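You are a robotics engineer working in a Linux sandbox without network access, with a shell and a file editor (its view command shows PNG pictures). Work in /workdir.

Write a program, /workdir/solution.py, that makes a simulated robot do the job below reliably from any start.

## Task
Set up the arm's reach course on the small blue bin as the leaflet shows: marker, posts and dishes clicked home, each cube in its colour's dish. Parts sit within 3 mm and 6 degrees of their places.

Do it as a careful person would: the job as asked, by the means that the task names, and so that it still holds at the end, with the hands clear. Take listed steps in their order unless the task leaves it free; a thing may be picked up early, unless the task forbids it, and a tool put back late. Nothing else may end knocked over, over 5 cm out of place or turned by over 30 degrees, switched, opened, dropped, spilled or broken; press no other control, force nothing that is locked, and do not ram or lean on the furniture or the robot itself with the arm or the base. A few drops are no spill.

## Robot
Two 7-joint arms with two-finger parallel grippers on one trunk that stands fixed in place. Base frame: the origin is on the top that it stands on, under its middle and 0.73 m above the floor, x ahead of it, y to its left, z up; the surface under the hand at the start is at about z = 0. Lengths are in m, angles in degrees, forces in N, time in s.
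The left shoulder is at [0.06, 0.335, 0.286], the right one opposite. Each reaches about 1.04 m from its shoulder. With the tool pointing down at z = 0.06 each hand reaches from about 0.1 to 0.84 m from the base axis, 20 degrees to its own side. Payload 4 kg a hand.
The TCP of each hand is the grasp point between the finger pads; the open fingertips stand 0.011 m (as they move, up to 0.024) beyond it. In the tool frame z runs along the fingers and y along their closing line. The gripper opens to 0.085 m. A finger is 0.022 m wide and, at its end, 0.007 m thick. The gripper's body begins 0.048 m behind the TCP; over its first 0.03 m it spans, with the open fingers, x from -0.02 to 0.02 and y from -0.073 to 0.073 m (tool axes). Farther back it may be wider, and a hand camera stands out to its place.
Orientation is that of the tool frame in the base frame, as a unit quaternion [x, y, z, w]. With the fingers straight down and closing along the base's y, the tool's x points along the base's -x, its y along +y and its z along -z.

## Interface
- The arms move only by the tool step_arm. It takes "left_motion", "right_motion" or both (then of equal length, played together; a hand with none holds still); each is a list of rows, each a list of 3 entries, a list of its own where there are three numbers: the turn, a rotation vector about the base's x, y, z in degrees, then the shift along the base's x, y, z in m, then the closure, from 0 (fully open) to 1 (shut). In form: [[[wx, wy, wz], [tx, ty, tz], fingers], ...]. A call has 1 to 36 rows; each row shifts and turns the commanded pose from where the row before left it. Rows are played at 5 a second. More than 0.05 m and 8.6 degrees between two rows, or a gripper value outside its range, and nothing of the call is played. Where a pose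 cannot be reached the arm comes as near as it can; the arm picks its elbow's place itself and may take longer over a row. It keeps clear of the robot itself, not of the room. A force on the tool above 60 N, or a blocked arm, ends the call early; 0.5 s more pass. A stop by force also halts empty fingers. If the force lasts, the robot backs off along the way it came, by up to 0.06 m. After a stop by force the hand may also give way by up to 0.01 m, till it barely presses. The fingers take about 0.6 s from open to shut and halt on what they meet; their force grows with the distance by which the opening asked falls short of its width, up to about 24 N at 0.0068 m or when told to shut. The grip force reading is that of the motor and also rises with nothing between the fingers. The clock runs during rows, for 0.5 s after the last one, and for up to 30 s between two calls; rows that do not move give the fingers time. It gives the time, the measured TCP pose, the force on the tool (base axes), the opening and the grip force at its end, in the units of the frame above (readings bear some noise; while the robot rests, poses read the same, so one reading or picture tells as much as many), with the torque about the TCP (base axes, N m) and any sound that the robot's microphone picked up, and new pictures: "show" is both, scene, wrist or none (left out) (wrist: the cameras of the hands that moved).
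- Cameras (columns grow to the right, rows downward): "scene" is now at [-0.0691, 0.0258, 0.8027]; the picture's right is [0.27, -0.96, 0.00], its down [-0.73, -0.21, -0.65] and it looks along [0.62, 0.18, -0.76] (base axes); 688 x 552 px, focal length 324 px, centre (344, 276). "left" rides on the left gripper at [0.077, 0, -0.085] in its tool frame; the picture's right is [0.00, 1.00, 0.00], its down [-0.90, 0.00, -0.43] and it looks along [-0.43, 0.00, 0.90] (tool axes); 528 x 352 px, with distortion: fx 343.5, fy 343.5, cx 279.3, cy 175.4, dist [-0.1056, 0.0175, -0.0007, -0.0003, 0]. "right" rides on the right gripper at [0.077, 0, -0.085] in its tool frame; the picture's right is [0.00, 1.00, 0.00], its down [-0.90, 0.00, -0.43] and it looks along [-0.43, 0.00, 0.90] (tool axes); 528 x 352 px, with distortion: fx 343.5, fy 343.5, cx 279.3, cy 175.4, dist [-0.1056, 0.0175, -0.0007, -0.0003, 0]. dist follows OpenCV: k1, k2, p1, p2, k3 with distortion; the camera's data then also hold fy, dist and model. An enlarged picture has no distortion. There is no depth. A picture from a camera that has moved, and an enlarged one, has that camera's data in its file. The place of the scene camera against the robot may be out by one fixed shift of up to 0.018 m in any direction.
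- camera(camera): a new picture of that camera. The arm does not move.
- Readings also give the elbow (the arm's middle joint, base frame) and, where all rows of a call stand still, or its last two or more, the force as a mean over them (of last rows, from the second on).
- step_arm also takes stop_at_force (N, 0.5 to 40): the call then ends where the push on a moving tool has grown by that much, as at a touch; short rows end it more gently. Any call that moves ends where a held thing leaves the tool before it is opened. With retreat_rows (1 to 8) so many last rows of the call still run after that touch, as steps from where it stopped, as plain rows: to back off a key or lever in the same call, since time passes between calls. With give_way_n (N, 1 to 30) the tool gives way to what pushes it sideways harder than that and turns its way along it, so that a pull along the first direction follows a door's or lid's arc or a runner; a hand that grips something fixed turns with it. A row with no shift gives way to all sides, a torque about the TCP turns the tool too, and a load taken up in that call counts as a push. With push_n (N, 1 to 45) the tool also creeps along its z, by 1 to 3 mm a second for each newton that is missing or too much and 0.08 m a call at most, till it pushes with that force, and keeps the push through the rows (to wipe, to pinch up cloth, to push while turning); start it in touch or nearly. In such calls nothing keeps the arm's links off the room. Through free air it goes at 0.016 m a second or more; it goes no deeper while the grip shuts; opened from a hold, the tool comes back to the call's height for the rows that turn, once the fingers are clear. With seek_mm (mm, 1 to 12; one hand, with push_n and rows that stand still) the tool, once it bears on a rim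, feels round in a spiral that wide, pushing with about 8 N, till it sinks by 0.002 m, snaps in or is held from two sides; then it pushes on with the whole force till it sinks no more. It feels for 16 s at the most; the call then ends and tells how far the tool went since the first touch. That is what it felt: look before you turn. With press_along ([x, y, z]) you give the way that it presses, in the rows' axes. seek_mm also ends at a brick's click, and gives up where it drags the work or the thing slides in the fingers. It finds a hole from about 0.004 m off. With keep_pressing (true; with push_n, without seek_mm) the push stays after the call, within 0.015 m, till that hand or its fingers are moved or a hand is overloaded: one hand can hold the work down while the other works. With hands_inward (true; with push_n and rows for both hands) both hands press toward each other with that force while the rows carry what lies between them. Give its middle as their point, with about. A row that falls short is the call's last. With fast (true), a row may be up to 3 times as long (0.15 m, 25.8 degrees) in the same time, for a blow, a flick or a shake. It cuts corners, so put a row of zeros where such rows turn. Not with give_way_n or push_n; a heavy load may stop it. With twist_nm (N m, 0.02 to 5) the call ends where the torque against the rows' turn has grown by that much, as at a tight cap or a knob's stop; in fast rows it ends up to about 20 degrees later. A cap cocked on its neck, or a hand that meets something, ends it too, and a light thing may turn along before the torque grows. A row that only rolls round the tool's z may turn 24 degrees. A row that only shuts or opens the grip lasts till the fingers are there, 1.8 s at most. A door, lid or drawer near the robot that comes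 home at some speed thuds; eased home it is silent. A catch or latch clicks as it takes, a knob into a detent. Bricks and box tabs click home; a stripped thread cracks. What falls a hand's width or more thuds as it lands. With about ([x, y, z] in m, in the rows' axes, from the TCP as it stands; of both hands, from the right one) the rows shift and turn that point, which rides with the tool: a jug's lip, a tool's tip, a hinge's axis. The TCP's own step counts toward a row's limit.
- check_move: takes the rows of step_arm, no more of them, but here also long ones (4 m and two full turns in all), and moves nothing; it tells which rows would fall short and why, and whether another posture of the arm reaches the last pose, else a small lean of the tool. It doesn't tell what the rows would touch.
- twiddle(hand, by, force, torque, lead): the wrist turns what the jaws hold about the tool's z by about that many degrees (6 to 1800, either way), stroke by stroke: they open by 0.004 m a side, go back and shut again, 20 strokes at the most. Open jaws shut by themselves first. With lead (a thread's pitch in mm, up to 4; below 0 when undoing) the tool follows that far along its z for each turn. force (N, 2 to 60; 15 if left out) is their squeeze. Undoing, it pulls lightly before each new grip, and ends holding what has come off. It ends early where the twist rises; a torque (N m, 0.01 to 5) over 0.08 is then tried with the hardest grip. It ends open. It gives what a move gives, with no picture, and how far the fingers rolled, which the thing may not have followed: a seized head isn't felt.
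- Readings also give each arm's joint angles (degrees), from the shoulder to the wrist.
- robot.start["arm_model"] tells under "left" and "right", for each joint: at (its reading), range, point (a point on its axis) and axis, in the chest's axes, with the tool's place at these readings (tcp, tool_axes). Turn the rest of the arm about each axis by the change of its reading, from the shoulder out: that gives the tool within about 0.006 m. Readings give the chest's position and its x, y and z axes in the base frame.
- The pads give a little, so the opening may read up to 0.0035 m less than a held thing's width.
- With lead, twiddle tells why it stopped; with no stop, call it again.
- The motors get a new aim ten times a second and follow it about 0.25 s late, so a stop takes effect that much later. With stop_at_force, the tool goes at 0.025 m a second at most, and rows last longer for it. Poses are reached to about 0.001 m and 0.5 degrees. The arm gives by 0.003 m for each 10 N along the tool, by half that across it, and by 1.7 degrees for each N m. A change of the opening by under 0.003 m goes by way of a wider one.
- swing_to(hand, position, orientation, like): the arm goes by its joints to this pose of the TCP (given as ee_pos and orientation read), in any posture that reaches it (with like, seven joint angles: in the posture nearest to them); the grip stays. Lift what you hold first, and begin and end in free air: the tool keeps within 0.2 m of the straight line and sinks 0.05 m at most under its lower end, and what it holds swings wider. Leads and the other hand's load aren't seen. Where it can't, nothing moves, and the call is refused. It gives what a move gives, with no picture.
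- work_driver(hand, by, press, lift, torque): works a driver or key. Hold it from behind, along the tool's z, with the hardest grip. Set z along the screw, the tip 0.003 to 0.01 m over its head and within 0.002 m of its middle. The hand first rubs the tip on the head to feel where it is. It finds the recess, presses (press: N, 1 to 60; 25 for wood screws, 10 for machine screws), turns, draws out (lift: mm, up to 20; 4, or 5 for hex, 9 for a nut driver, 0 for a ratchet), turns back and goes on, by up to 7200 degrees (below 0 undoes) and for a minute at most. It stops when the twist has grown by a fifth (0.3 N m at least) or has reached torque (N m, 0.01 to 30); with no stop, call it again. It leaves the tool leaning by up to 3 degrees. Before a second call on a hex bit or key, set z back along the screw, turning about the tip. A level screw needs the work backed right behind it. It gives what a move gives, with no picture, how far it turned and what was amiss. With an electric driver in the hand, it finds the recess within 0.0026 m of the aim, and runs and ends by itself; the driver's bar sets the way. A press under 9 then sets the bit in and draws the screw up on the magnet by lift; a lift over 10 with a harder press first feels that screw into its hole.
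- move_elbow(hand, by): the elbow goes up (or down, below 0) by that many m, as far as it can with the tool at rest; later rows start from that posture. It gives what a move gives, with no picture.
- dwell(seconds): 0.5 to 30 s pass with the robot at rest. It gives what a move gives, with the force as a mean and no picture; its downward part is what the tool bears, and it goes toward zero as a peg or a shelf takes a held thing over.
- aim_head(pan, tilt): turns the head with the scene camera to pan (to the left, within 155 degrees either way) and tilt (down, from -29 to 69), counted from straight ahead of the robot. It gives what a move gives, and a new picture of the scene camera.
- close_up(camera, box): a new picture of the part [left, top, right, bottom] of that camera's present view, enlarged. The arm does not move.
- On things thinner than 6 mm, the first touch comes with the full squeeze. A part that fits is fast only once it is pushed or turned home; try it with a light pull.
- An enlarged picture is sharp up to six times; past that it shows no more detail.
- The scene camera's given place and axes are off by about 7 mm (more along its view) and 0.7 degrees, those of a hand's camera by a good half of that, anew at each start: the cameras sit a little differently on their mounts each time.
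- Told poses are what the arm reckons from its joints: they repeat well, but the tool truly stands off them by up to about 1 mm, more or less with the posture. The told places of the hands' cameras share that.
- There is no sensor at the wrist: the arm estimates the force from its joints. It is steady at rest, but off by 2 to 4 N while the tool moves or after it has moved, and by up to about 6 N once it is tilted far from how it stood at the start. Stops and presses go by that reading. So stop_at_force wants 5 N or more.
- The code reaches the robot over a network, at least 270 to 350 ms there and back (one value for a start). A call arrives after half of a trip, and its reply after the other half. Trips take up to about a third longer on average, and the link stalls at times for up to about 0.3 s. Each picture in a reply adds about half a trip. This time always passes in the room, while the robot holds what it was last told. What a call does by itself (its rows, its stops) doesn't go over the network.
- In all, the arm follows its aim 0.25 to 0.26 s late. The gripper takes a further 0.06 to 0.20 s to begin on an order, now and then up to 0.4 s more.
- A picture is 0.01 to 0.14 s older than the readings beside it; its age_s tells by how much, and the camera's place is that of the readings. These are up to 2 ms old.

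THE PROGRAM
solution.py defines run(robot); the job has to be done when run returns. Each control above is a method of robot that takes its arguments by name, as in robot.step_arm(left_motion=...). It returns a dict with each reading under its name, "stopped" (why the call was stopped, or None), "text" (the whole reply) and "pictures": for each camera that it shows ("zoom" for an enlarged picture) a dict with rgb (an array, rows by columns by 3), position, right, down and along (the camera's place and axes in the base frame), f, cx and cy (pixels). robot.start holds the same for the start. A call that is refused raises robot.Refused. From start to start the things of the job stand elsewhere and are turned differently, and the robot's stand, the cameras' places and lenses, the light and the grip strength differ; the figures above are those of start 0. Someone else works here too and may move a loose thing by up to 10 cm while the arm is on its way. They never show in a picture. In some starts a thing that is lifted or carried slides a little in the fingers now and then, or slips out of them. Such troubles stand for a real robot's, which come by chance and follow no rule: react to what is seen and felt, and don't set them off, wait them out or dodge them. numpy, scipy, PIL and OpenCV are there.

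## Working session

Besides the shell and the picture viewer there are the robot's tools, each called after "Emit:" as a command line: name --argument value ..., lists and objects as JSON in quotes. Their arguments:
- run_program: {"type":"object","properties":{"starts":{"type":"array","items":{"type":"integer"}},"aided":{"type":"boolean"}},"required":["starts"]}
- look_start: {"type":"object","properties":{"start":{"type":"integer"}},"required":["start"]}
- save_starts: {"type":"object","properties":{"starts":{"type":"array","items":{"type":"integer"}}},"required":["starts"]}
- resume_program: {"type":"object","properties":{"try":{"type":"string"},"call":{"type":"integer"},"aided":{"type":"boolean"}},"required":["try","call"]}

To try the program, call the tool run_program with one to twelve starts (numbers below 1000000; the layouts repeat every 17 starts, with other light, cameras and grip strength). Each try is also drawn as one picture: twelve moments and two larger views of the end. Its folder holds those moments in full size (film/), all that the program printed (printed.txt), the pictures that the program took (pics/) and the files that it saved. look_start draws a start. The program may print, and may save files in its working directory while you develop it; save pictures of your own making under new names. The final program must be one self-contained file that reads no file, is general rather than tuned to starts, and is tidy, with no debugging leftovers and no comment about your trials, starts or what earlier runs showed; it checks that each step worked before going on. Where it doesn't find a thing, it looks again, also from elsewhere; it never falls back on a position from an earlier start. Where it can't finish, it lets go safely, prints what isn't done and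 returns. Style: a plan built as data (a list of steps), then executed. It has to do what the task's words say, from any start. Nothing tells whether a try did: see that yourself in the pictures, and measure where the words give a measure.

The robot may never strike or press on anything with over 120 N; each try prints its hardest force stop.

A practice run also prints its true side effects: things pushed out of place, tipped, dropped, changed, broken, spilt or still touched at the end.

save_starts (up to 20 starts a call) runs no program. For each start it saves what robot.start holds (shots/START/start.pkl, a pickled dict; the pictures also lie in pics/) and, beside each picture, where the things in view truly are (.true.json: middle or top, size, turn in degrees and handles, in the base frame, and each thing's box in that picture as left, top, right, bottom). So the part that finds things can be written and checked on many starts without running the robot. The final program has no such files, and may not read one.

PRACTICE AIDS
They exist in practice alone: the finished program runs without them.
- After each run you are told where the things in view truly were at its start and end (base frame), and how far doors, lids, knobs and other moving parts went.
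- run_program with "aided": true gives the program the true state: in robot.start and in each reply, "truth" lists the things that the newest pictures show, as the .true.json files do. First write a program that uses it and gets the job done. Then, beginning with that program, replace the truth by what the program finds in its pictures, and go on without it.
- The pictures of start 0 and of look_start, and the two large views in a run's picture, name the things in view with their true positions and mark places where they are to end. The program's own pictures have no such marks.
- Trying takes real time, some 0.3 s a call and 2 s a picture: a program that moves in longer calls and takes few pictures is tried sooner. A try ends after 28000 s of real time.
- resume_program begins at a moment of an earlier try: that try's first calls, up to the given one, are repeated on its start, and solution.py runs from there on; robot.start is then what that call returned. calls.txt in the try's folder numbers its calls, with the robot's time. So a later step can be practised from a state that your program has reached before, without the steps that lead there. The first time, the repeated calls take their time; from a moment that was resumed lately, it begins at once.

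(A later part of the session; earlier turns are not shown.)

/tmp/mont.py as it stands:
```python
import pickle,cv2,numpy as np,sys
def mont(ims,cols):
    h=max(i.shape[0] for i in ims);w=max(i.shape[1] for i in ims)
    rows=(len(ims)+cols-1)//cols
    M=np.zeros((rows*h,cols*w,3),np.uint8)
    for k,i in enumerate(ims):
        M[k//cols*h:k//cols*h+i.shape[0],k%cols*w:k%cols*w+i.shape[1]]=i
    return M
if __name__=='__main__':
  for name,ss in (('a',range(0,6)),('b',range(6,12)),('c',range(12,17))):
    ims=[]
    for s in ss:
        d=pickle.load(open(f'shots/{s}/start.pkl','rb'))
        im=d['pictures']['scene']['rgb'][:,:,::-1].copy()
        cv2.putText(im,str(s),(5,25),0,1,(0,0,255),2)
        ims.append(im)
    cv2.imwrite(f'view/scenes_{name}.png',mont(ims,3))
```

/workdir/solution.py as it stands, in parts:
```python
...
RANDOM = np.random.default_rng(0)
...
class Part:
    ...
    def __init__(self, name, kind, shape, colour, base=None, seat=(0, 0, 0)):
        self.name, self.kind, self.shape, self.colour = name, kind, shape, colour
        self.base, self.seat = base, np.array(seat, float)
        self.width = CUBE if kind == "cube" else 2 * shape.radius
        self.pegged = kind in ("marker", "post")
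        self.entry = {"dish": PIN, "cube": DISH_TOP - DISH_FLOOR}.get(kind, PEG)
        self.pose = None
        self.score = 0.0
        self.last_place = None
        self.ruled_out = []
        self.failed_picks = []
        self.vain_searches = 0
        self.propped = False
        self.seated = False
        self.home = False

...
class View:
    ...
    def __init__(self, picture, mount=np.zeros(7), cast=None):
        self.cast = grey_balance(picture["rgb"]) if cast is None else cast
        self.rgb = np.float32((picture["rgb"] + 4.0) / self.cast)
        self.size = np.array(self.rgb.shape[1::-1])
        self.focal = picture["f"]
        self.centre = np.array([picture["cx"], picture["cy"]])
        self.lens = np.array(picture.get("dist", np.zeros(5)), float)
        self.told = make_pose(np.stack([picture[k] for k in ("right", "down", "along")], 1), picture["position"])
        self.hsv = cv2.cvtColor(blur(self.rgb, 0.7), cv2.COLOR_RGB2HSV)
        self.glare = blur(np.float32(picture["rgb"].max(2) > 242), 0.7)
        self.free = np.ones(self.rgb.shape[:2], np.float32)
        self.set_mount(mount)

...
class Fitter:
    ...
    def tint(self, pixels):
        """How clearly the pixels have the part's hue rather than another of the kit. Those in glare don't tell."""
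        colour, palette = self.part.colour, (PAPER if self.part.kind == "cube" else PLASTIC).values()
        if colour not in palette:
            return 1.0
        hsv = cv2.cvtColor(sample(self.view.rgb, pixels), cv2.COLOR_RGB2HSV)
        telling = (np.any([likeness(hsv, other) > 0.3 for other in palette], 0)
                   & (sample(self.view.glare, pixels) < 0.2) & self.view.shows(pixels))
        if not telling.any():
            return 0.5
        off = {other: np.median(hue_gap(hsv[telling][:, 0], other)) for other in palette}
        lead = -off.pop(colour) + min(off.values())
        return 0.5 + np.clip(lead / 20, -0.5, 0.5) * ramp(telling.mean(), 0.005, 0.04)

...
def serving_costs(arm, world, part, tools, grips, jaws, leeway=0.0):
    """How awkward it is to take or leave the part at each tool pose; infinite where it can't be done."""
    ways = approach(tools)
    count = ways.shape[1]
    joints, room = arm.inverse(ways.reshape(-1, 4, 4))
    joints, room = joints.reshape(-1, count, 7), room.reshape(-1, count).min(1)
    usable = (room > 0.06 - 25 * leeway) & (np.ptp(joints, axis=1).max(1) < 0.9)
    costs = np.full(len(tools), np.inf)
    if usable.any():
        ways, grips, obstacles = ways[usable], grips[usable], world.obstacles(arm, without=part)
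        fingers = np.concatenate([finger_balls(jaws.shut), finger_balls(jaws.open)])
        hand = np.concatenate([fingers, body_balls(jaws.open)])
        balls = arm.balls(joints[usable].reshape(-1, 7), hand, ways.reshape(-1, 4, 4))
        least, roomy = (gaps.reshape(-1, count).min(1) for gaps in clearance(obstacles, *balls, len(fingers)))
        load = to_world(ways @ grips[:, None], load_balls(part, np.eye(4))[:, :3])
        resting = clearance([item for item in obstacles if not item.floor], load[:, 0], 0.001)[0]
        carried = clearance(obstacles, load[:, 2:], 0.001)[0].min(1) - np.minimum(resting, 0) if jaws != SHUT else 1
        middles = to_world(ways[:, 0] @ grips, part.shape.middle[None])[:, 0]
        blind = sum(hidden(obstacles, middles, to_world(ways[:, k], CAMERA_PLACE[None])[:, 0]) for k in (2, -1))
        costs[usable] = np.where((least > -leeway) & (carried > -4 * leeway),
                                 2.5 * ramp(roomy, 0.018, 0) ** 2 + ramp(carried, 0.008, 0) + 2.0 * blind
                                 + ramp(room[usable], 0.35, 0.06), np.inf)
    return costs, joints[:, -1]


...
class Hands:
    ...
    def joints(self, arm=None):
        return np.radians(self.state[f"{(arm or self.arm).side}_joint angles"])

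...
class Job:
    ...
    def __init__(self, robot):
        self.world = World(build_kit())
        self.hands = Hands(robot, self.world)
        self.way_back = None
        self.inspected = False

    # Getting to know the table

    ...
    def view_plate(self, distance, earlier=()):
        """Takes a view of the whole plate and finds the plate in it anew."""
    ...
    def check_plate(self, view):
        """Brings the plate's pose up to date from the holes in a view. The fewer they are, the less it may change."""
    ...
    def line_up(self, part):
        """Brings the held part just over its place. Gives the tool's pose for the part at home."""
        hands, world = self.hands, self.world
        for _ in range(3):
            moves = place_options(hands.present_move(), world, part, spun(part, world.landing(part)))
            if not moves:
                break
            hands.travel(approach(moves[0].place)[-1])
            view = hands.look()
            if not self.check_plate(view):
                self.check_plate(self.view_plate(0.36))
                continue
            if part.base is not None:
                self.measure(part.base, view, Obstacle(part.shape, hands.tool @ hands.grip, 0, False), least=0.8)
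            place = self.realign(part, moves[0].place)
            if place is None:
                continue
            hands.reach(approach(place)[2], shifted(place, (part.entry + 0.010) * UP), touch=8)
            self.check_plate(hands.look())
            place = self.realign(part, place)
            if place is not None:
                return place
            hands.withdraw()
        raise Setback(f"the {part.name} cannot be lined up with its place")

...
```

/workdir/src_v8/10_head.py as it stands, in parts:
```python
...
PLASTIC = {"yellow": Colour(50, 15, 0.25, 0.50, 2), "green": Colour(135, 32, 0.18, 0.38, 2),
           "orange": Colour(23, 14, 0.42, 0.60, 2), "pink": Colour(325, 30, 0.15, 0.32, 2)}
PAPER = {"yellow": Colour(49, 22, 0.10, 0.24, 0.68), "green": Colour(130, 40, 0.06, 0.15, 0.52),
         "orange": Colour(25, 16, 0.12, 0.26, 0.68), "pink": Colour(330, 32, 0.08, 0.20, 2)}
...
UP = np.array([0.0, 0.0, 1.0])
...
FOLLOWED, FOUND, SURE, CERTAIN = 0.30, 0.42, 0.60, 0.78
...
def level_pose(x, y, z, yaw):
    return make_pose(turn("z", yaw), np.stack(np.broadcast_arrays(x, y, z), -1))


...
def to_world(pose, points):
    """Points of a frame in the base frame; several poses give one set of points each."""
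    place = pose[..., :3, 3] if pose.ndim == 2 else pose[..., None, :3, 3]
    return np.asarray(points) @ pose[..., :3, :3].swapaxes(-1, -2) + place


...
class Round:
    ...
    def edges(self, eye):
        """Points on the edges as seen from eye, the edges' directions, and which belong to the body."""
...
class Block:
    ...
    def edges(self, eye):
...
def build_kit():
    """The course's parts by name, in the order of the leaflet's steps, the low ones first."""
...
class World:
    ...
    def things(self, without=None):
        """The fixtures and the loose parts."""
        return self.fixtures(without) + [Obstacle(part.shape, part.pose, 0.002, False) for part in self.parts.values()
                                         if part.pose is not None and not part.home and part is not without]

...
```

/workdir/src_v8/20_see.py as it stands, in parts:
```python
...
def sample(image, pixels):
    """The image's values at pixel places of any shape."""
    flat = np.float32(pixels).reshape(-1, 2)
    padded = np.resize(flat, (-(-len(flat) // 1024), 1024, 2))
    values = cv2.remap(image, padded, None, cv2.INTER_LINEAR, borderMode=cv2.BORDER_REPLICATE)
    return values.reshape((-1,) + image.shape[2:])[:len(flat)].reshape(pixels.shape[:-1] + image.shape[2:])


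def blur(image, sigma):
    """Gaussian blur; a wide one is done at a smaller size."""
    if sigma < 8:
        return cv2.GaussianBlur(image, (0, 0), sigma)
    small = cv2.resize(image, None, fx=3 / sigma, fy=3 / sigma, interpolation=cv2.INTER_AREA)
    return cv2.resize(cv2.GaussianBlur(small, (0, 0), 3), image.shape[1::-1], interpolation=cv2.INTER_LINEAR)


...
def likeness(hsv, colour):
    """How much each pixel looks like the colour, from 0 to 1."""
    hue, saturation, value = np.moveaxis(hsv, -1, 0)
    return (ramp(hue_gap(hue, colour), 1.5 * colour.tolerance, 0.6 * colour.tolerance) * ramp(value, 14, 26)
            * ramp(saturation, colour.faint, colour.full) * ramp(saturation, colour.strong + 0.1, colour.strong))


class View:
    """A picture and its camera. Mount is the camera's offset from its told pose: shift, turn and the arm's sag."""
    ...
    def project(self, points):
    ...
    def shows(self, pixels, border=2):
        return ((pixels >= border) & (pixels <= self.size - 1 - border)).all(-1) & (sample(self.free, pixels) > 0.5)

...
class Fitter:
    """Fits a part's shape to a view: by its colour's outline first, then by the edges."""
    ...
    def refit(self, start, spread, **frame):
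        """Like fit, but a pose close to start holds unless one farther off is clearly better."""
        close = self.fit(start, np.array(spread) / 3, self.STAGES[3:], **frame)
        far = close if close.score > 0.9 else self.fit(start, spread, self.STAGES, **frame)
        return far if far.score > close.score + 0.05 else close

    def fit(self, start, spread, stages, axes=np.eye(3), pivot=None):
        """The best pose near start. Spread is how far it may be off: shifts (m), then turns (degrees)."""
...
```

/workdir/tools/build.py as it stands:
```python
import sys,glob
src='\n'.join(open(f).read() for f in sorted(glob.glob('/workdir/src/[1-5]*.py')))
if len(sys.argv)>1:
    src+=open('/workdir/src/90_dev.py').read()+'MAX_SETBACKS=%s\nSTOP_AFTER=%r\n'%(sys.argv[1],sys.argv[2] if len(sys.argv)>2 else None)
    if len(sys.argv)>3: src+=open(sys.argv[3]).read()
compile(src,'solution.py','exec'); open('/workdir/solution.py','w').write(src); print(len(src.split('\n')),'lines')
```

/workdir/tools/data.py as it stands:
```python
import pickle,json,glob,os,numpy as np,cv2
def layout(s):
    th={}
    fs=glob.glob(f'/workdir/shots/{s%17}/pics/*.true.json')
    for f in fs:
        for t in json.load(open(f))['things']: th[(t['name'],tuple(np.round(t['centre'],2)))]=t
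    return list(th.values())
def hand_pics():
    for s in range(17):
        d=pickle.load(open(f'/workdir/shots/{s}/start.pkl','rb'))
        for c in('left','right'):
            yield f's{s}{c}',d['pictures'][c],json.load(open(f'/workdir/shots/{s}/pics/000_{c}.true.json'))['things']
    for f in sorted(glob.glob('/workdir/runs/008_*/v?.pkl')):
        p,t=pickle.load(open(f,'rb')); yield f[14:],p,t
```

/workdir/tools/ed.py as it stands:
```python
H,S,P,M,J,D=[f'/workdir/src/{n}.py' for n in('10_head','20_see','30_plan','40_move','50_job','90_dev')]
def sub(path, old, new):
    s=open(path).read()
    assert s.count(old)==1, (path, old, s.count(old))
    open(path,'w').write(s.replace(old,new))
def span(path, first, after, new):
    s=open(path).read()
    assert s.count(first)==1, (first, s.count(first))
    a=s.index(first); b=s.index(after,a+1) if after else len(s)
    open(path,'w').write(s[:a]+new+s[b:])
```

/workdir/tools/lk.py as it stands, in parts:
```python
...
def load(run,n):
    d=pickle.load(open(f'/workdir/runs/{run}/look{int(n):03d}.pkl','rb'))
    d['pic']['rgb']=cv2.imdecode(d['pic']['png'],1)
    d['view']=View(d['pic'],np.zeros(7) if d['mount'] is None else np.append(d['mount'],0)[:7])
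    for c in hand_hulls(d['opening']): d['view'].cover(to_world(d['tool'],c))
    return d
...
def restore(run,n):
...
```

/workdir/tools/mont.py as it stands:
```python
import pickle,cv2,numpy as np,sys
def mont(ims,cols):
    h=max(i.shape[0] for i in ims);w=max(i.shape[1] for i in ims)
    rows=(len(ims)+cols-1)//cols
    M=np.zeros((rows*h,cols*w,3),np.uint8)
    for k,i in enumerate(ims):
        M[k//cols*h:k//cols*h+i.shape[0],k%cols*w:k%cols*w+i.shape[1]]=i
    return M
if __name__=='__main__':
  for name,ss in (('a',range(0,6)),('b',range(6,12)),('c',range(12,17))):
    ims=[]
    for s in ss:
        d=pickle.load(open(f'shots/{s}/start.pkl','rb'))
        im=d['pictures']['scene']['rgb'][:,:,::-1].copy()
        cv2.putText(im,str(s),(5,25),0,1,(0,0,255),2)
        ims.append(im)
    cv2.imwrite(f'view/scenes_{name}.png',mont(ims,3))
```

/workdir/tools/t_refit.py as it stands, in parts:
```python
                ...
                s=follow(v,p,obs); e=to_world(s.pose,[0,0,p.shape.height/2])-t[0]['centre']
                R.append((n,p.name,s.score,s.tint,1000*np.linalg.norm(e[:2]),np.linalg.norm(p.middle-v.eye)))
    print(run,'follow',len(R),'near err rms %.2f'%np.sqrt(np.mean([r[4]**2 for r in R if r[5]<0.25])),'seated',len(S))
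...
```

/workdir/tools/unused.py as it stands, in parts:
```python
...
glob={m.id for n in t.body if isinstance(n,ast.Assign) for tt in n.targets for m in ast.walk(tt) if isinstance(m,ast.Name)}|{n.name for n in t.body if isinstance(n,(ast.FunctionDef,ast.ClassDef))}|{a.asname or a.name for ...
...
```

View /workdir/view/a.png

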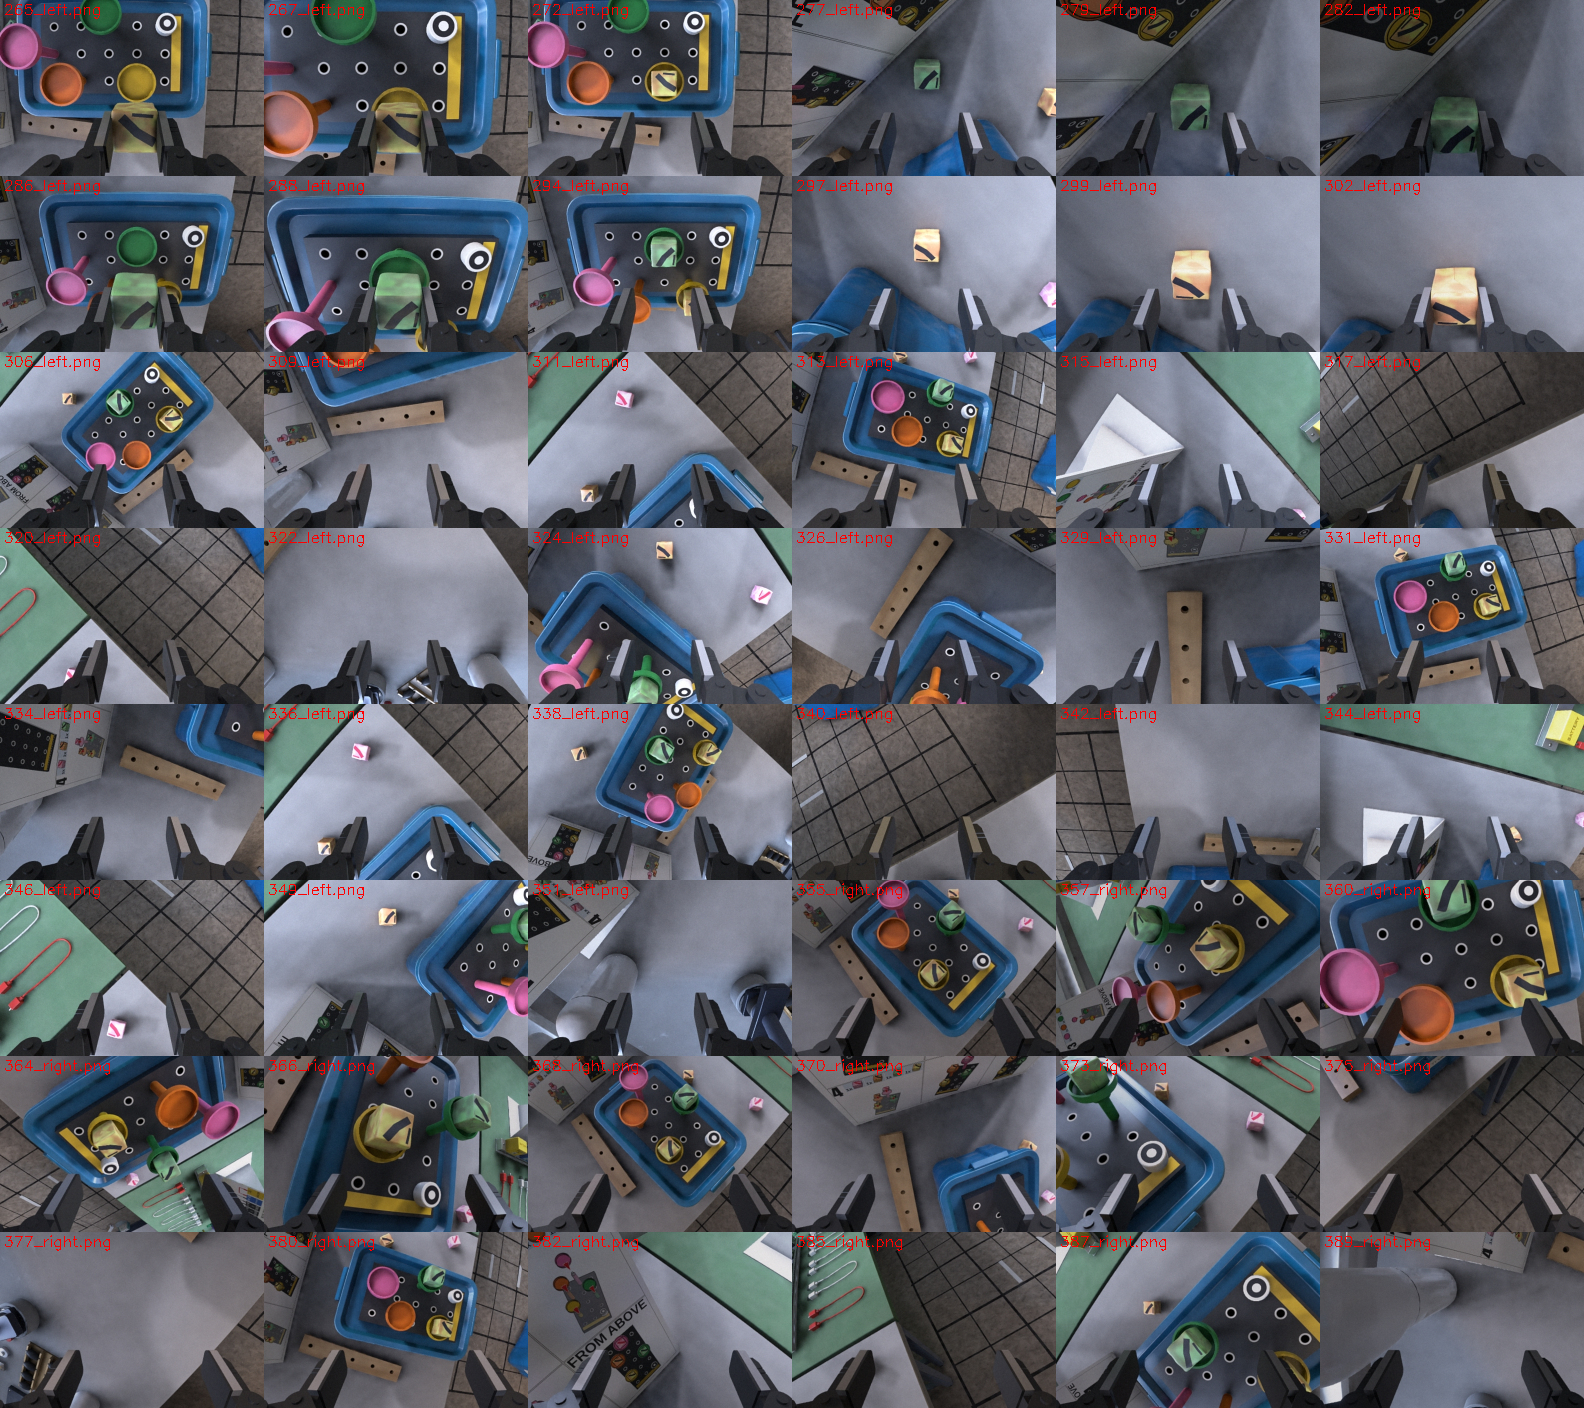

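```bash
cd /workdir; cat tools/lib.py | head -40; cat runs/020_start209/pics/302_left.json; ls runs/020_start209/pics/*.png | tail -14 | tr '\n' ' '; python3 - <<'EOF'
import sys,glob,cv2,numpy as np
sys.path.insert(0,'tools')
from mont import mont
fs=sorted(glob.glob('runs/020_start209/pics/*.png'))
sel=['runs/020_start209/pics/%03d_left.png'%n for n in (297,299,302)]+fs[-14:-9]
ims=[]
for f in sel:
    im=cv2.imread(f)[110:310,180:380]; im=cv2.resize(im,(400,400),interpolation=cv2.INTER_NEAREST); cv2.putText(im,f.split('/')[-1],(3,14),0,0.5,(0,0,255),1); ims.append(im)
cv2.imwrite('view/a.png',mont(ims,4))
EOF
```

```text
import sys,time,glob; sys.path.insert(0,'/workdir/tools')
from data import *
SRC=''.join(open(f).read()+'\n' for f in sorted(glob.glob('/workdir/src/[1-5]*.py')))
open('/tmp/src_all.py','w').write(SRC)
exec(compile(SRC,'/tmp/src_all.py','exec'))
def truth_of(T,part):
    k=part.kind
    c=[t for t in T if t['name'].endswith(k)]
    if k=='post': c=[t for t in c if abs(t['size'][2]-part.shape.height)<0.002]
    return c
{"position": [0.6504, 0.518, 0.1089], "right": [1.0, 0.0022, 0.0042], "down": [-0.0006, -0.8198, 0.5727], "along": [0.0047, -0.5727, -0.8198], "f": 343.5, "cx": 279.3, "cy": 175.4, "fy": 343.5, "dist": [-0.1056, 0.0175, -0.0007, -0.0003, 0], "model": "radial", "age_s": 0.05}runs/020_start209/pics/391_right.png runs/020_start209/pics/397_left.png runs/020_start209/pics/399_left.png runs/020_start209/pics/402_left.png runs/020_start209/pics/406_left.png runs/020_start209/pics/408_left.png runs/020_start209/pics/413_left.png runs/020_start209/pics/416_left.png runs/020_start209/pics/418_left.png runs/020_start209/pics/422_left.png runs/020_start209/pics/425_left.png runs/020_start209/pics/427_left.png runs/020_start209/pics/432_left.png runs/020_start209/pics/434_left.png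 
```

View /workdir/view/a.png

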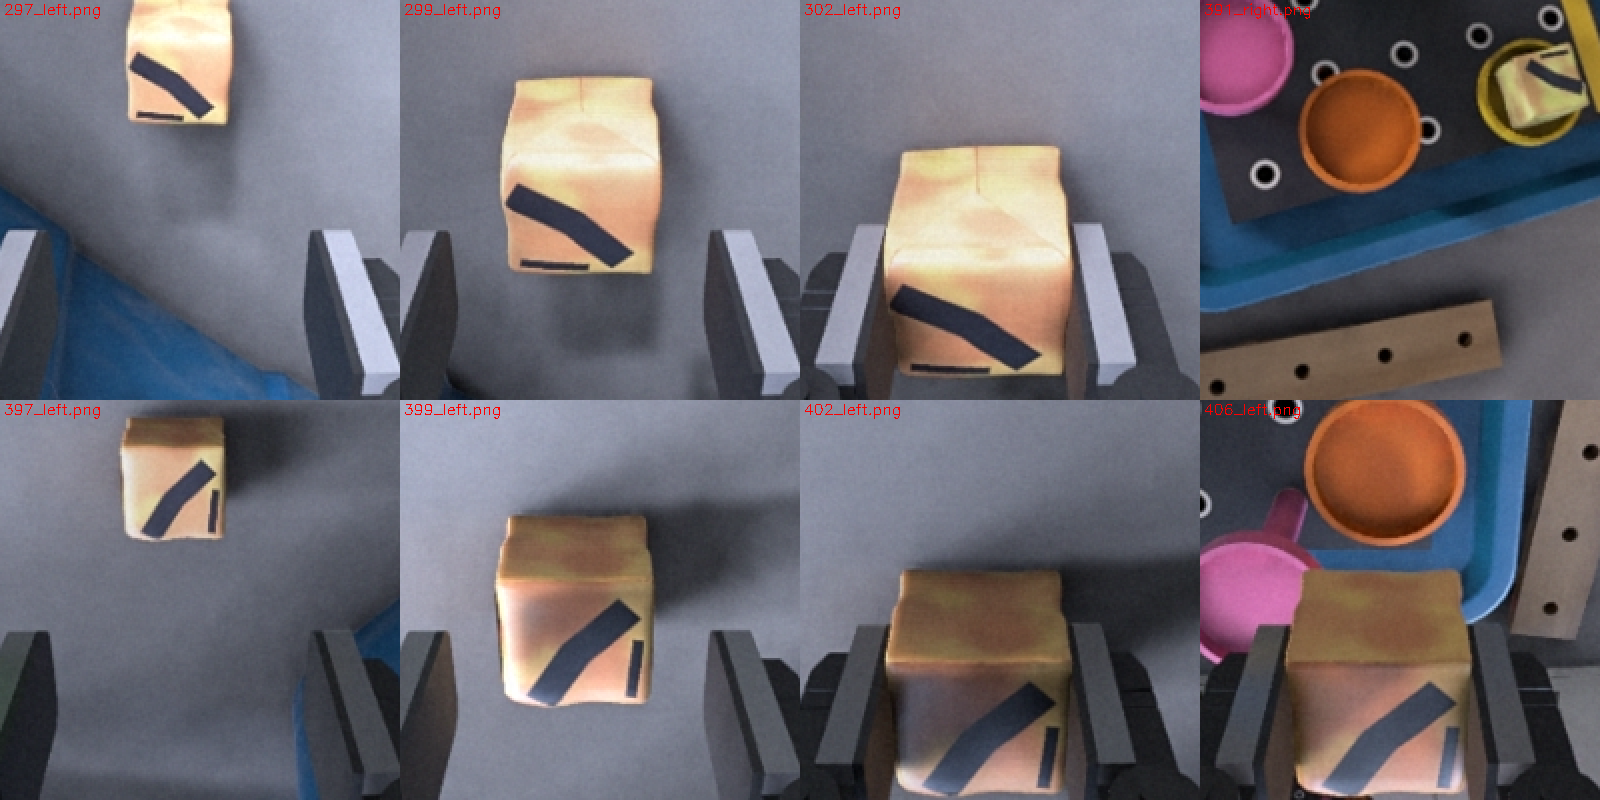

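```bash
cd /workdir; ls runs | tr '\n' ' '; cat > tools/t_tint.py <<'EOF'
"""lead and telling share of the tint for known cubes in recorded looks"""
import sys,re,glob; sys.path.insert(0,'/workdir/tools')
from lk import *
rec=[]
def tint(self,pixels):
    colour, palette = self.part.colour, PAPER.values()
    hsv = cv2.cvtColor(sample(self.view.rgb, pixels), cv2.COLOR_RGB2HSV)
    col=np.any([likeness(hsv, other) > 0.3 for other in palette], 0)& self.view.shows(pixels)
    telling = col & (sample(self.view.glare, pixels) < 0.2)
    self.info=(np.median((hsv[telling][:,0]+60)%360-60) if telling.any() else np.nan,telling.mean(),np.median((hsv[col][:,0]+60)%360-60) if col.any() else np.nan,col.mean())
    return 1.0
Fitter.tint=tint
out=open(sys.argv[1],'w')
for run in sys.argv[2:]:
    for f in sorted(glob.glob(f'/workdir/runs/{run}/look*.pkl')):
        n=int(f[-7:-4]); raw=pickle.load(open(f,'rb'))
        if raw['mount'] is None or raw['plate'] is None: continue
        try: J,d=restore(run,n)
        except Exception as e: continue
        W=J.world; v=d['view']
        for name in ('yellow cube','orange cube'):
            p=W.parts[name]
            if p.pose is None or (p.score<=SURE and not p.home): continue
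            pose=d['tool']@d['grip'] if d['held']==name else p.pose
            m=to_world(pose,p.shape.middle)
            if np.linalg.norm(m-v.eye)>0.5 or not v.shows(v.project(m),20): continue
            if p.home and n%3: continue
            F=Fitter(v,p,m); F.info=None
            s=F.fit(pose,(0.002,0.002,0,0,0,3),Fitter.STAGES[3:])
            if s.score>0.4 and F.info: print(run,n,name[0],'%.2f'%s.score,*('%.3f'%x for x in F.info),file=out,flush=True)
EOF
R=$(ls runs | grep -E '^0(0[7-9]|1[0-79])'); A=$(echo "$R" | awk 'NR%2'); B=$(echo "$R" | awk 'NR%2==0'); export OMP_NUM_THREADS=1; (timeout 560 python3 tools/t_tint.py /tmp/ta.txt $A &) ; timeout 560 python3 tools/t_tint.py /tmp/tb.txt $B; wc -l /tmp/ta.txt /tmp/tb.txt
```

```text
002_start1 003_start0 004_start0 004_start13 004_start6 005_start14 006_start14 007_start0 008_start19 008_start20 008_start21 008_start22 008_start24 008_start25 009_start0 009_start12 009_start2 009_start6 010_start0 010_start1 010_start12 010_start6 011_start0 011_start35 011_start37 011_start44 012_start44 013_start30 013_start31 013_start42 013_start54 014_start33 014_start41 014_start48 014_start71 015_start36 015_start38 015_start39 015_start43 016_start27 016_start28 016_start32 016_start47 017_start50 017_start56 017_start57 017_start60 018_start103 018_start105 018_start110 018_start116 019_start26 019_start58 019_start64 019_start67 020_start204 020_start205 020_start206 020_start207 020_start209 020_start211 020_start212 020_start214 020_start215 020_start217 020_start218 020_start220   562 /tmp/ta.txt
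  474 /tmp/tb.txt
 1036 total
```

```bash
cd /workdir; cat /tmp/ta.txt /tmp/tb.txt | python3 -c "
import sys,numpy as np
R=[l.split() for l in sys.stdin]
for c in 'yo':
    A=np.array([[float(x) for x in r[3:]] for r in R if r[2]==c])
    print(c,len(A))
    for lo,hi in ((0,.005),(.005,.04),(.04,.08),(.08,.15),(.15,.3),(.3,.5),(.5,1.1)):
        S=A[(A[:,2]>=lo)&(A[:,2]<hi)]
        if len(S): print('  share %.3f-%.2f n=%d'%(lo,hi,len(S)),'unclipped hue',np.nanpercentile(S[:,1],[0,5,50,95,100]).round(),'all hue',np.nanpercentile(S[:,3],[0,5,50,95,100]).round())
" 2>/dev/null; cat > /tmp/t3.py <<'EOF'
import sys,json; sys.path.insert(0,'/workdir/tools')
from lib import *
for n in (297,299,302,397,399,402):
    f='/workdir/runs/020_start209/pics/%03d_left'%n
    pic=json.load(open(f+'.json')); pic['rgb']=cv2.imread(f+'.png')[...,::-1]
    v=View(pic); p=build_kit()['orange cube']
    rec=[]
    def tint(self,pixels):
        hsv = cv2.cvtColor(sample(self.view.rgb, pixels), cv2.COLOR_RGB2HSV)
        col=np.any([likeness(hsv, other) > 0.3 for other in PAPER.values()], 0)& self.view.shows(pixels)
        telling = col & (sample(self.view.glare, pixels) < 0.2)
        self.info=np.round((np.median(hsv[telling][:,0]) if telling.any() else np.nan,telling.mean(),np.median(hsv[col][:,0]),col.mean()),3); return 1.0
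    Fitter.tint=tint
    F=Fitter(v,p,np.array([0.651,0.425,0.016])); s=F.refit(level_pose(0.651,0.425,0,0),(0.004,0.004,0.001,0,0,3)); print(n,'%.2f'%s.score,F.info,v.cast.round(3))
EOF
python3 /tmp/t3.py
```

```text
y 476
  share 0.005-0.04 n=6 unclipped hue [16. 21. 39. 45. 46.] all hue [41. 43. 59. 59. 59.]
  share 0.040-0.08 n=6 unclipped hue [30. 34. 48. 51. 51.] all hue [44. 45. 48. 61. 62.]
  share 0.080-0.15 n=10 unclipped hue [-19. -14.  46.  53.  54.] all hue [ 7.  9. 46. 65. 67.]
  share 0.150-0.30 n=13 unclipped hue [16. 22. 41. 54. 54.] all hue [21. 30. 48. 56. 56.]
  share 0.300-0.50 n=24 unclipped hue [23. 29. 46. 55. 59.] all hue [24. 32. 48. 55. 59.]
  share 0.500-1.10 n=417 unclipped hue [18. 41. 49. 58. 81.] all hue [18. 41. 49. 58. 81.]
o 575
  share 0.040-0.08 n=9 unclipped hue [17. 18. 28. 33. 34.] all hue [29. 32. 42. 46. 48.]
  share 0.080-0.15 n=7 unclipped hue [23. 24. 28. 30. 31.] all hue [28. 29. 36. 41. 42.]
  share 0.150-0.30 n=23 unclipped hue [-9.  8. 26. 31. 34.] all hue [ 9. 15. 34. 40. 46.]
  share 0.300-0.50 n=29 unclipped hue [22. 23. 28. 31. 32.] all hue [23. 24. 30. 34. 37.]
  share 0.500-1.10 n=507 unclipped hue [11. 22. 26. 31. 35.] all hue [12. 22. 26. 32. 35.]
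297 0.88 [27.531  0.078 41.363  0.909] [0.94  0.971 1.088]
299 0.80 [36.504  0.705 40.257  0.924] [0.941 0.971 1.088]
302 0.77 [38.4    0.896 39.112  0.932] [0.941 0.971 1.088]
397 1.00 [29.655  0.864 29.655  0.864] [0.937 0.972 1.091]
399 1.00 [25.506  0.826 25.813  0.879] [0.939 0.972 1.089]
402 0.98 [26.192  0.816 26.192  0.816] [0.939 0.972 1.09 ]
```

```bash
cd /workdir; python3 - <<'EOF'
import cv2,numpy as np,glob
for n,box in ((297,(250,115,290,135)),(299,(245,155,300,195)),(302,(235,190,305,240)),(399,(245,210,300,255))):
    im=cv2.imread('runs/020_start209/pics/%03d_left.png'%n)[...,::-1]
    c=im[box[1]:box[3],box[0]:box[2]].reshape(-1,3)
    print(n,[np.percentile(c[:,k],[5,25,50,75,95,100]).astype(int).tolist() for k in range(3)],'max',im.reshape(-1,3).max(0))
# ceiling per run and per channel
for d in sorted(glob.glob('runs/020_*'))+sorted(glob.glob('runs/018_*')):
    tops=[];
    for f in sorted(glob.glob(d+'/pics/*left.png')):
        im=cv2.imread(f)[...,::-1]; b=cv2.blur(im,(5,5)); tops.append(b.reshape(-1,3).max(0))
    tops=np.array(tops); print(d,np.sort(tops,0)[[-12,-5,-1]].tolist())
EOF
```

```text
297 [[250, 254, 255, 255, 255, 255], [227, 239, 247, 253, 255, 255], [184, 201, 213, 226, 242, 250]] max [255 255 255]
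299 [[230, 236, 240, 242, 246, 250], [200, 219, 228, 235, 242, 248], [154, 179, 195, 209, 227, 237]] max [251 248 238]
302 [[226, 232, 236, 239, 242, 248], [191, 212, 222, 230, 236, 243], [147, 171, 185, 198, 216, 227]] max [254 245 231]
399 [[44, 62, 135, 186, 247, 255], [47, 68, 99, 152, 192, 219], [59, 81, 94, 124, 165, 192]] max [255 255 255]
runs/020_start204 [[206, 216, 232], [212, 225, 244], [239, 254, 255]]
runs/020_start205 [[226, 225, 240], [239, 244, 251], [255, 255, 255]]
runs/020_start206 [[224, 217, 219], [227, 225, 226], [247, 244, 246]]
runs/020_start207 [[254, 245, 239], [255, 251, 244], [255, 255, 252]]
runs/020_start209 [[255, 255, 255], [255, 255, 255], [255, 255, 255]]
runs/020_start211 [[242, 255, 255], [252, 255, 255], [255, 255, 255]]
runs/020_start212 [[243, 240, 242], [250, 248, 250], [255, 253, 255]]
runs/020_start214 [[238, 245, 249], [252, 254, 255], [255, 255, 255]]
runs/020_start215 [[221, 213, 214], [225, 220, 220], [241, 222, 231]]
runs/020_start217 [[255, 255, 255], [255, 255, 255], [255, 255, 255]]
runs/020_start218 [[222, 209, 209], [231, 220, 220], [238, 229, 225]]
runs/020_start220 [[247, 249, 255], [253, 255, 255], [255, 255, 255]]
runs/018_start103 [[224, 223, 231], [235, 230, 242], [247, 239, 255]]
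runs/018_start105 [[250, 253, 255], [255, 255, 255], [255, 255, 255]]
runs/018_start110 [[255, 255, 255], [255, 255, 255], [255, 255, 255]]
runs/018_start116 [[251, 255, 255], [255, 255, 255], [255, 255, 255]]
```

```bash
cd /workdir; cat > tools/t_tint.py <<'EOF'
"""collect the pixels that tint sees for known yellow and orange cubes in recorded looks"""
import sys,re,glob,json; sys.path.insert(0,'/workdir/tools')
from lk import *
def tint(self,pixels):
    hsv = cv2.cvtColor(sample(self.view.rgb, pixels), cv2.COLOR_RGB2HSV)
    col=np.any([likeness(hsv, other) > 0.3 for other in PAPER.values()], 0)& self.view.shows(pixels)
    self.info=dict(hue=hsv[...,0].ravel(),col=col.ravel(),top=sample(self.view.top,pixels).ravel(),ceil=np.percentile(self.view.top,99.9))
    return 1.0
Fitter.tint=tint
out=[]
for run in sys.argv[2:]:
    for f in sorted(glob.glob(f'/workdir/runs/{run}/look*.pkl')):
        n=int(f[-7:-4]); raw=pickle.load(open(f,'rb'))
        if raw['mount'] is None or raw['plate'] is None: continue
        try: J,d=restore(run,n)
        except Exception as e: continue
        W=J.world; v=d['view']; v.top=blur(np.float32(d['pic']['rgb'].max(2)),0.7)
        for name in ('yellow cube','orange cube'):
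            p=W.parts[name]
            if p.pose is None or (p.score<=SURE and not p.home): continue
            pose=d['tool']@d['grip'] if d['held']==name else p.pose
            m=to_world(pose,p.shape.middle)
            if np.linalg.norm(m-v.eye)>0.5 or not v.shows(v.project(m),20): continue
            if p.home and n%3: continue
            F=Fitter(v,p,m,W.things(without=p)); F.info=None
            s=F.fit(pose,(0.002,0.002,0,0,0,3),Fitter.STAGES[3:])
            if s.score>0.55 and F.info: out.append((run,n,name[0],s.score,F.info))
    pickle.dump(out,open(sys.argv[1],'wb'))
if sys.argv[1].endswith('a.pkl'):
  for n in (297,299,302,397,399,402):
    f='/workdir/runs/020_start209/pics/%03d_left'%n
    pic=json.load(open(f+'.json')); pic['rgb']=cv2.imread(f+'.png')[...,::-1]
    v=View(pic); v.top=blur(np.float32(pic['rgb'].max(2)),0.7); p=build_kit()['orange cube']
    F=Fitter(v,p,np.array([0.651,0.425,0.016])); s=F.refit(level_pose(0.651,0.425,0,0),(0.004,0.004,0.001,0,0,3)); out.append(('020_start209',n,'o',s.score,F.info))
  pickle.dump(out,open(sys.argv[1],'wb'))
EOF
R=$(ls runs | grep -E '^0(0[7-9]|1[0-79])'); A=$(echo "$R" | awk 'NR%2'); B=$(echo "$R" | awk 'NR%2==0'); export OMP_NUM_THREADS=1; timeout 570 python3 tools/t_tint.py /tmp/ta.pkl $A & timeout 570 python3 tools/t_tint.py /tmp/tb.pkl $B; wait
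cat > /tmp/t4.py <<'EOF'
import pickle,numpy as np
D=pickle.load(open('/tmp/ta.pkl','rb'))+pickle.load(open('/tmp/tb.pkl','rb'))
def ramp(v,a,b): return np.clip((v-a)/(b-a),0,1)
def gap(h,c): return np.abs((h-c+180)%360-180)
def tint(i,c,lim,lo,hi):
    t=i['col']&(i['top']<lim(i['ceil']))
    if not t.any(): return 0.5
    off={k:np.median(gap(i['hue'][t],h)) for k,h in dict(y=49,g=130,o=25,p=330).items()}
    lead=-off.pop(c)+min(off.values())
    return 0.5+np.clip(lead/20,-.5,.5)*ramp(t.mean(),lo,hi)
print(len(D))
for name,lim in (('242',lambda c:240),('230',lambda c:230),('220',lambda c:220),('210',lambda c:210),('rel.9',lambda c:max(.9*c,190)),('rel.85',lambda c:max(.85*c,190))):
  for lo,hi in ((.005,.04),(.01,.12)):
    own=np.array([tint(i,c,lim,lo,hi) for r,n,c,s,i in D]); oth=np.array([tint(i,'o' if c=='y' else 'y',lim,lo,hi) for r,n,c,s,i in D])
    print(name,lo,hi,'own<.3',(own<.3).sum(),'<.5',(own<.5).sum(),'<.7',(own<.7).sum(),'| other>=.3',(oth>=.3).sum(),'>.5',(oth>.5).sum(),'>.7',(oth>.7).sum(),'209:',own[[k for k,d in enumerate(D) if d[0]=='020_start209']].round(2), [(D[k][0],D[k][1],D[k][2]) for k in np.nonzero(own<.3)[0]][:6])
EOF
python3 /tmp/t4.py
```

```text
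1051
242 0.005 0.04 own<.3 12 <.5 15 <.7 28 | other>=.3 28 >.5 14 >.7 11 209: [1.   0.72 0.38 1.   1.   1.  ] [('009_start0', 13, 'y'), ('009_start0', 17, 'y'), ('009_start0', 20, 'y'), ('009_start0', 22, 'y'), ('010_start0', 12, 'y'), ('010_start0', 105, 'y')]
242 0.01 0.12 own<.3 12 <.5 15 <.7 29 | other>=.3 29 >.5 14 >.7 11 209: [0.97 0.72 0.38 1.   1.   1.  ] [('009_start0', 13, 'y'), ('009_start0', 17, 'y'), ('009_start0', 20, 'y'), ('009_start0', 22, 'y'), ('010_start0', 12, 'y'), ('010_start0', 105, 'y')]
230 0.005 0.04 own<.3 13 <.5 16 <.7 28 | other>=.3 27 >.5 15 >.7 12 209: [1. 1. 1. 1. 1. 1.] [('009_start0', 13, 'y'), ('009_start0', 17, 'y'), ('009_start0', 20, 'y'), ('009_start0', 22, 'y'), ('010_start0', 12, 'y'), ('010_start0', 104, 'y')]
230 0.01 0.12 own<.3 12 <.5 16 <.7 31 | other>=.3 30 >.5 15 >.7 11 209: [0.9 1.  1.  1.  1.  1. ] [('009_start0', 13, 'y'), ('009_start0', 17, 'y'), ('009_start0', 20, 'y'), ('009_start0', 22, 'y'), ('010_start0', 12, 'y'), ('010_start0', 105, 'y')]
220 0.005 0.04 own<.3 13 <.5 15 <.7 23 | other>=.3 21 >.5 13 >.7 11 209: [1. 1. 1. 1. 1. 1.] [('009_start0', 13, 'y'), ('009_start0', 17, 'y'), ('009_start0', 20, 'y'), ('009_start0', 22, 'y'), ('010_start0', 12, 'y'), ('010_start0', 104, 'y')]
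220 0.01 0.12 own<.3 12 <.5 15 <.7 28 | other>=.3 26 >.5 13 >.7 10 209: [0.86 1.   1.   1.   1.   1.  ] [('009_start0', 13, 'y'), ('009_start0', 17, 'y'), ('009_start0', 20, 'y'), ('009_start0', 22, 'y'), ('010_start0', 12, 'y'), ('010_start0', 105, 'y')]
210 0.005 0.04 own<.3 13 <.5 16 <.7 27 | other>=.3 25 >.5 13 >.7 11 209: [1. 1. 1. 1. 1. 1.] [('009_start0', 13, 'y'), ('009_start0', 17, 'y'), ('009_start0', 20, 'y'), ('009_start0', 22, 'y'), ('010_start0', 12, 'y'), ('010_start0', 104, 'y')]
210 0.01 0.12 own<.3 12 <.5 16 <.7 32 | other>=.3 30 >.5 13 >.7 10 209: [0.82 0.86 1.   1.   1.   1.  ] [('009_start0', 13, 'y'), ('009_start0', 17, 'y'), ('009_start0', 20, 'y'), ('009_start0', 22, 'y'), ('010_start0', 12, 'y'), ('010_start0', 105, 'y')]
rel.9 0.005 0.04 own<.3 13 <.5 16 <.7 27 | other>=.3 26 >.5 15 >.7 12 209: [1. 1. 1. 1. 1. 1.] [('009_start0', 13, 'y'), ('009_start0', 17, 'y'), ('009_start0', 20, 'y'), ('009_start0', 22, 'y'), ('010_start0', 12, 'y'), ('010_start0', 104, 'y')]
rel.9 0.01 0.12 own<.3 12 <.5 16 <.7 30 | other>=.3 29 >.5 15 >.7 11 209: [0.89 1.   1.   1.   1.   1.  ] [('009_start0', 13, 'y'), ('009_start0', 17, 'y'), ('009_start0', 20, 'y'), ('009_start0', 22, 'y'), ('010_start0', 12, 'y'), ('010_start0', 105, 'y')]
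rel.85 0.005 0.04 own<.3 13 <.5 15 <.7 27 | other>=.3 25 >.5 13 >.7 11 209: [1. 1. 1. 1. 1. 1.] [('009_start0', 13, 'y'), ('009_start0', 17, 'y'), ('009_start0', 20, 'y'), ('009_start0', 22, 'y'), ('010_start0', 12, 'y'), ('010_start0', 104, 'y')]
rel.85 0.01 0.12 own<.3 12 <.5 15 <.7 32 | other>=.3 30 >.5 13 >.7 10 209: [0.84 0.82 1.   1.   1.   1.  ] [('009_start0', 13, 'y'), ('009_start0', 17, 'y'), ('009_start0', 20, 'y'), ('009_start0', 22, 'y'), ('010_start0', 12, 'y'), ('010_start0', 105, 'y')]
```

```bash
cd /workdir; python3 - <<'EOF'
s=open('tools/t_tint.py').read()
s=s.replace("for other in PAPER.values()]","for other in (PAPER if self.part.kind=='cube' else PLASTIC).values()]")
s=s.replace("for name in ('yellow cube','orange cube'):","for name in [q for q in W.parts if q not in ('yellow cube','orange cube','start marker')]:")
s=s.replace("            if p.home and n%3: continue\n","            if p.home and n%3: continue\n            px=v.project(to_world(pose,p.shape.edges(UP)[0]));px=np.linspace(px,v.project(m)[None],6)\n            if (sample(v.top,px)>215).mean()<0.25: continue\n")
s=s.replace("name[0],s.score","name,s.score")
s=s[:s.index("if sys.argv[1].endswith")]
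open('tools/t_tint2.py','w').write(s)
EOF
R=$(ls runs | grep -E '^0(0[7-9]|1[0-79])'); A=$(echo "$R" | awk 'NR%2'); B=$(echo "$R" | awk 'NR%2==0'); export OMP_NUM_THREADS=1; timeout 570 python3 tools/t_tint2.py /tmp/tc.pkl $A & timeout 570 python3 tools/t_tint2.py /tmp/td.pkl $B; wait
cat > /tmp/t5.py <<'EOF'
import pickle,numpy as np
D=pickle.load(open('/tmp/tc.pkl','rb'))+pickle.load(open('/tmp/td.pkl','rb'))
def ramp(v,a,b): return np.clip((v-a)/(b-a),0,1)
def gap(h,c): return np.abs((h-c+180)%360-180)
def tint(i,c,lim):
    t=i['col']&(i['top']<lim)
    if not t.any(): return 0.5
    off={k:np.median(gap(i['hue'][t],h)) for k,h in dict(y=49,g=130,o=24,p=328).items()}
    lead=-off.pop(c)+min(off.values())
    return 0.5+np.clip(lead/20,-.5,.5)*ramp(t.mean(),.005,.04)
for name in sorted({d[2] for d in D}):
    S=[d for d in D if d[2]==name]
    print(name,len(S),*['| lim %d: <.3 %d <.7 %d'%(lim,(o<.3).sum(),(o<.7).sum()) for lim in (240,230,220) for o in [np.array([tint(d[4],name[0],lim) for d in S])]])
EOF
python3 /tmp/t5.py
```

```text
green cube 67 | lim 240: <.3 0 <.7 0 | lim 230: <.3 0 <.7 0 | lim 220: <.3 0 <.7 0
green dish 3 | lim 240: <.3 0 <.7 0 | lim 230: <.3 0 <.7 0 | lim 220: <.3 0 <.7 0
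orange dish 48 | lim 240: <.3 0 <.7 0 | lim 230: <.3 0 <.7 0 | lim 220: <.3 0 <.7 0
orange post 25 | lim 240: <.3 0 <.7 0 | lim 230: <.3 0 <.7 0 | lim 220: <.3 0 <.7 0
pink cube 189 | lim 240: <.3 1 <.7 1 | lim 230: <.3 1 <.7 1 | lim 220: <.3 1 <.7 3
pink dish 113 | lim 240: <.3 0 <.7 0 | lim 230: <.3 0 <.7 0 | lim 220: <.3 0 <.7 0
pink post 37 | lim 240: <.3 0 <.7 0 | lim 230: <.3 0 <.7 0 | lim 220: <.3 0 <.7 0
yellow dish 60 | lim 240: <.3 0 <.7 0 | lim 230: <.3 0 <.7 0 | lim 220: <.3 0 <.7 0
yellow post 27 | lim 240: <.3 0 <.7 0 | lim 230: <.3 0 <.7 0 | lim 220: <.3 0 <.7 0
```

```bash
cd /workdir; cat > /tmp/e4.py <<'EOF'
import sys; sys.path.insert(0,'/workdir/tools')
from ed import *
sub(S,'''        self.glare = blur(np.float32(picture["rgb"].max(2) > 242), 0.7)
''','''        self.glare = blur(np.float32(picture["rgb"].max(2) > 242), 0.7)
        self.exposure = blur(np.float32(picture["rgb"].max(2)), 0.7)
''')
sub(S,'''rather than another of the kit. Those in glare don't tell."""''','''rather than another of the kit. Very bright ones don't tell."""''')
sub(S,'''(sample(self.view.glare, pixels) < 0.2)''','''(sample(self.view.exposure, pixels) < 220)''')
sub(J,'''        """Brings the held part just over its place. Gives the tool's pose for the part at home."""
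        hands, world = self.hands, self.world
''','''        """Brings the held part just over its place. Gives the tool's pose for the part at home.

        Where too few of the plate's holes show on the way in, the plate is checked from higher up first.
        """
        hands, world, checked = self.hands, self.world, False
''')
sub(J,'''            if not self.check_plate(view):
                self.check_plate(self.view_plate(0.36))
                continue''','''            if not self.check_plate(view) and not checked:
                checked = self.check_plate(self.view_plate(0.36))
                continue''')
sub(H,'''        self.vain_searches = 0
''','''        self.attempts = 0
        self.vain_searches = 0
''')
sub(J,'''        self.inspected = False
        for allowed''','''        self.inspected = False
        part.attempts += 1
        for allowed''')
sub(P,'''    """How awkward it is to take or leave the part at each tool pose; infinite where it can't be done."""
''','''    """How awkward it is to take or leave the part at each tool pose; infinite where it can't be done.

    From the third attempt at a part on, chance has a say, so that a way that keeps failing is given up.
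    """
''')
sub(P,'''    return costs, joints[:, -1]''','''    return costs + RANDOM.random(len(costs)) * np.clip(part.attempts - 2, 0, 3), joints[:, -1]''')
EOF
python3 /tmp/e4.py; python3 tools/build.py; python3 tools/unused.py; awk 'length>120{print FILENAME": "FNR": "length": "$0}' solution.py; ls runs/020_start209/film; python3 - <<'EOF'
import sys,glob,cv2
sys.path.insert(0,'tools')
from mont import mont
fs=sorted(glob.glob('runs/020_start209/film/*.png'))
ims=[]
for f in fs[:12]:
    im=cv2.imread(f); print(f,im.shape)
    im=cv2.resize(im[200:552,100:452],(400,400)); cv2.putText(im,f.split('/')[-1],(3,14),0,0.5,(0,0,255),1); ims.append(im)
cv2.imwrite('view/a.png',mont(ims,4))
EOF
```

```text
2136 lines
unused def run
edges unused local eye
00_0s.png
01_37s.png
02_59s.png
03_110s.png
04_140s.png
05_203s.png
06_250s.png
07_351s.png
08_435s.png
09_607s.png
10_716s.png
11_831s.png
runs/020_start209/film/00_0s.png (400, 640, 3)
runs/020_start209/film/01_37s.png (400, 640, 3)
runs/020_start209/film/02_59s.png (400, 640, 3)
runs/020_start209/film/03_110s.png (400, 640, 3)
runs/020_start209/film/04_140s.png (400, 640, 3)
runs/020_start209/film/05_203s.png (400, 640, 3)
runs/020_start209/film/06_250s.png (400, 640, 3)
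runs/020_start209/film/07_351s.png (400, 640, 3)
runs/020_start209/film/08_435s.png (400, 640, 3)
runs/020_start209/film/09_607s.png (400, 640, 3)
runs/020_start209/film/10_716s.png (400, 640, 3)
runs/020_start209/film/11_831s.png (400, 640, 3)
```

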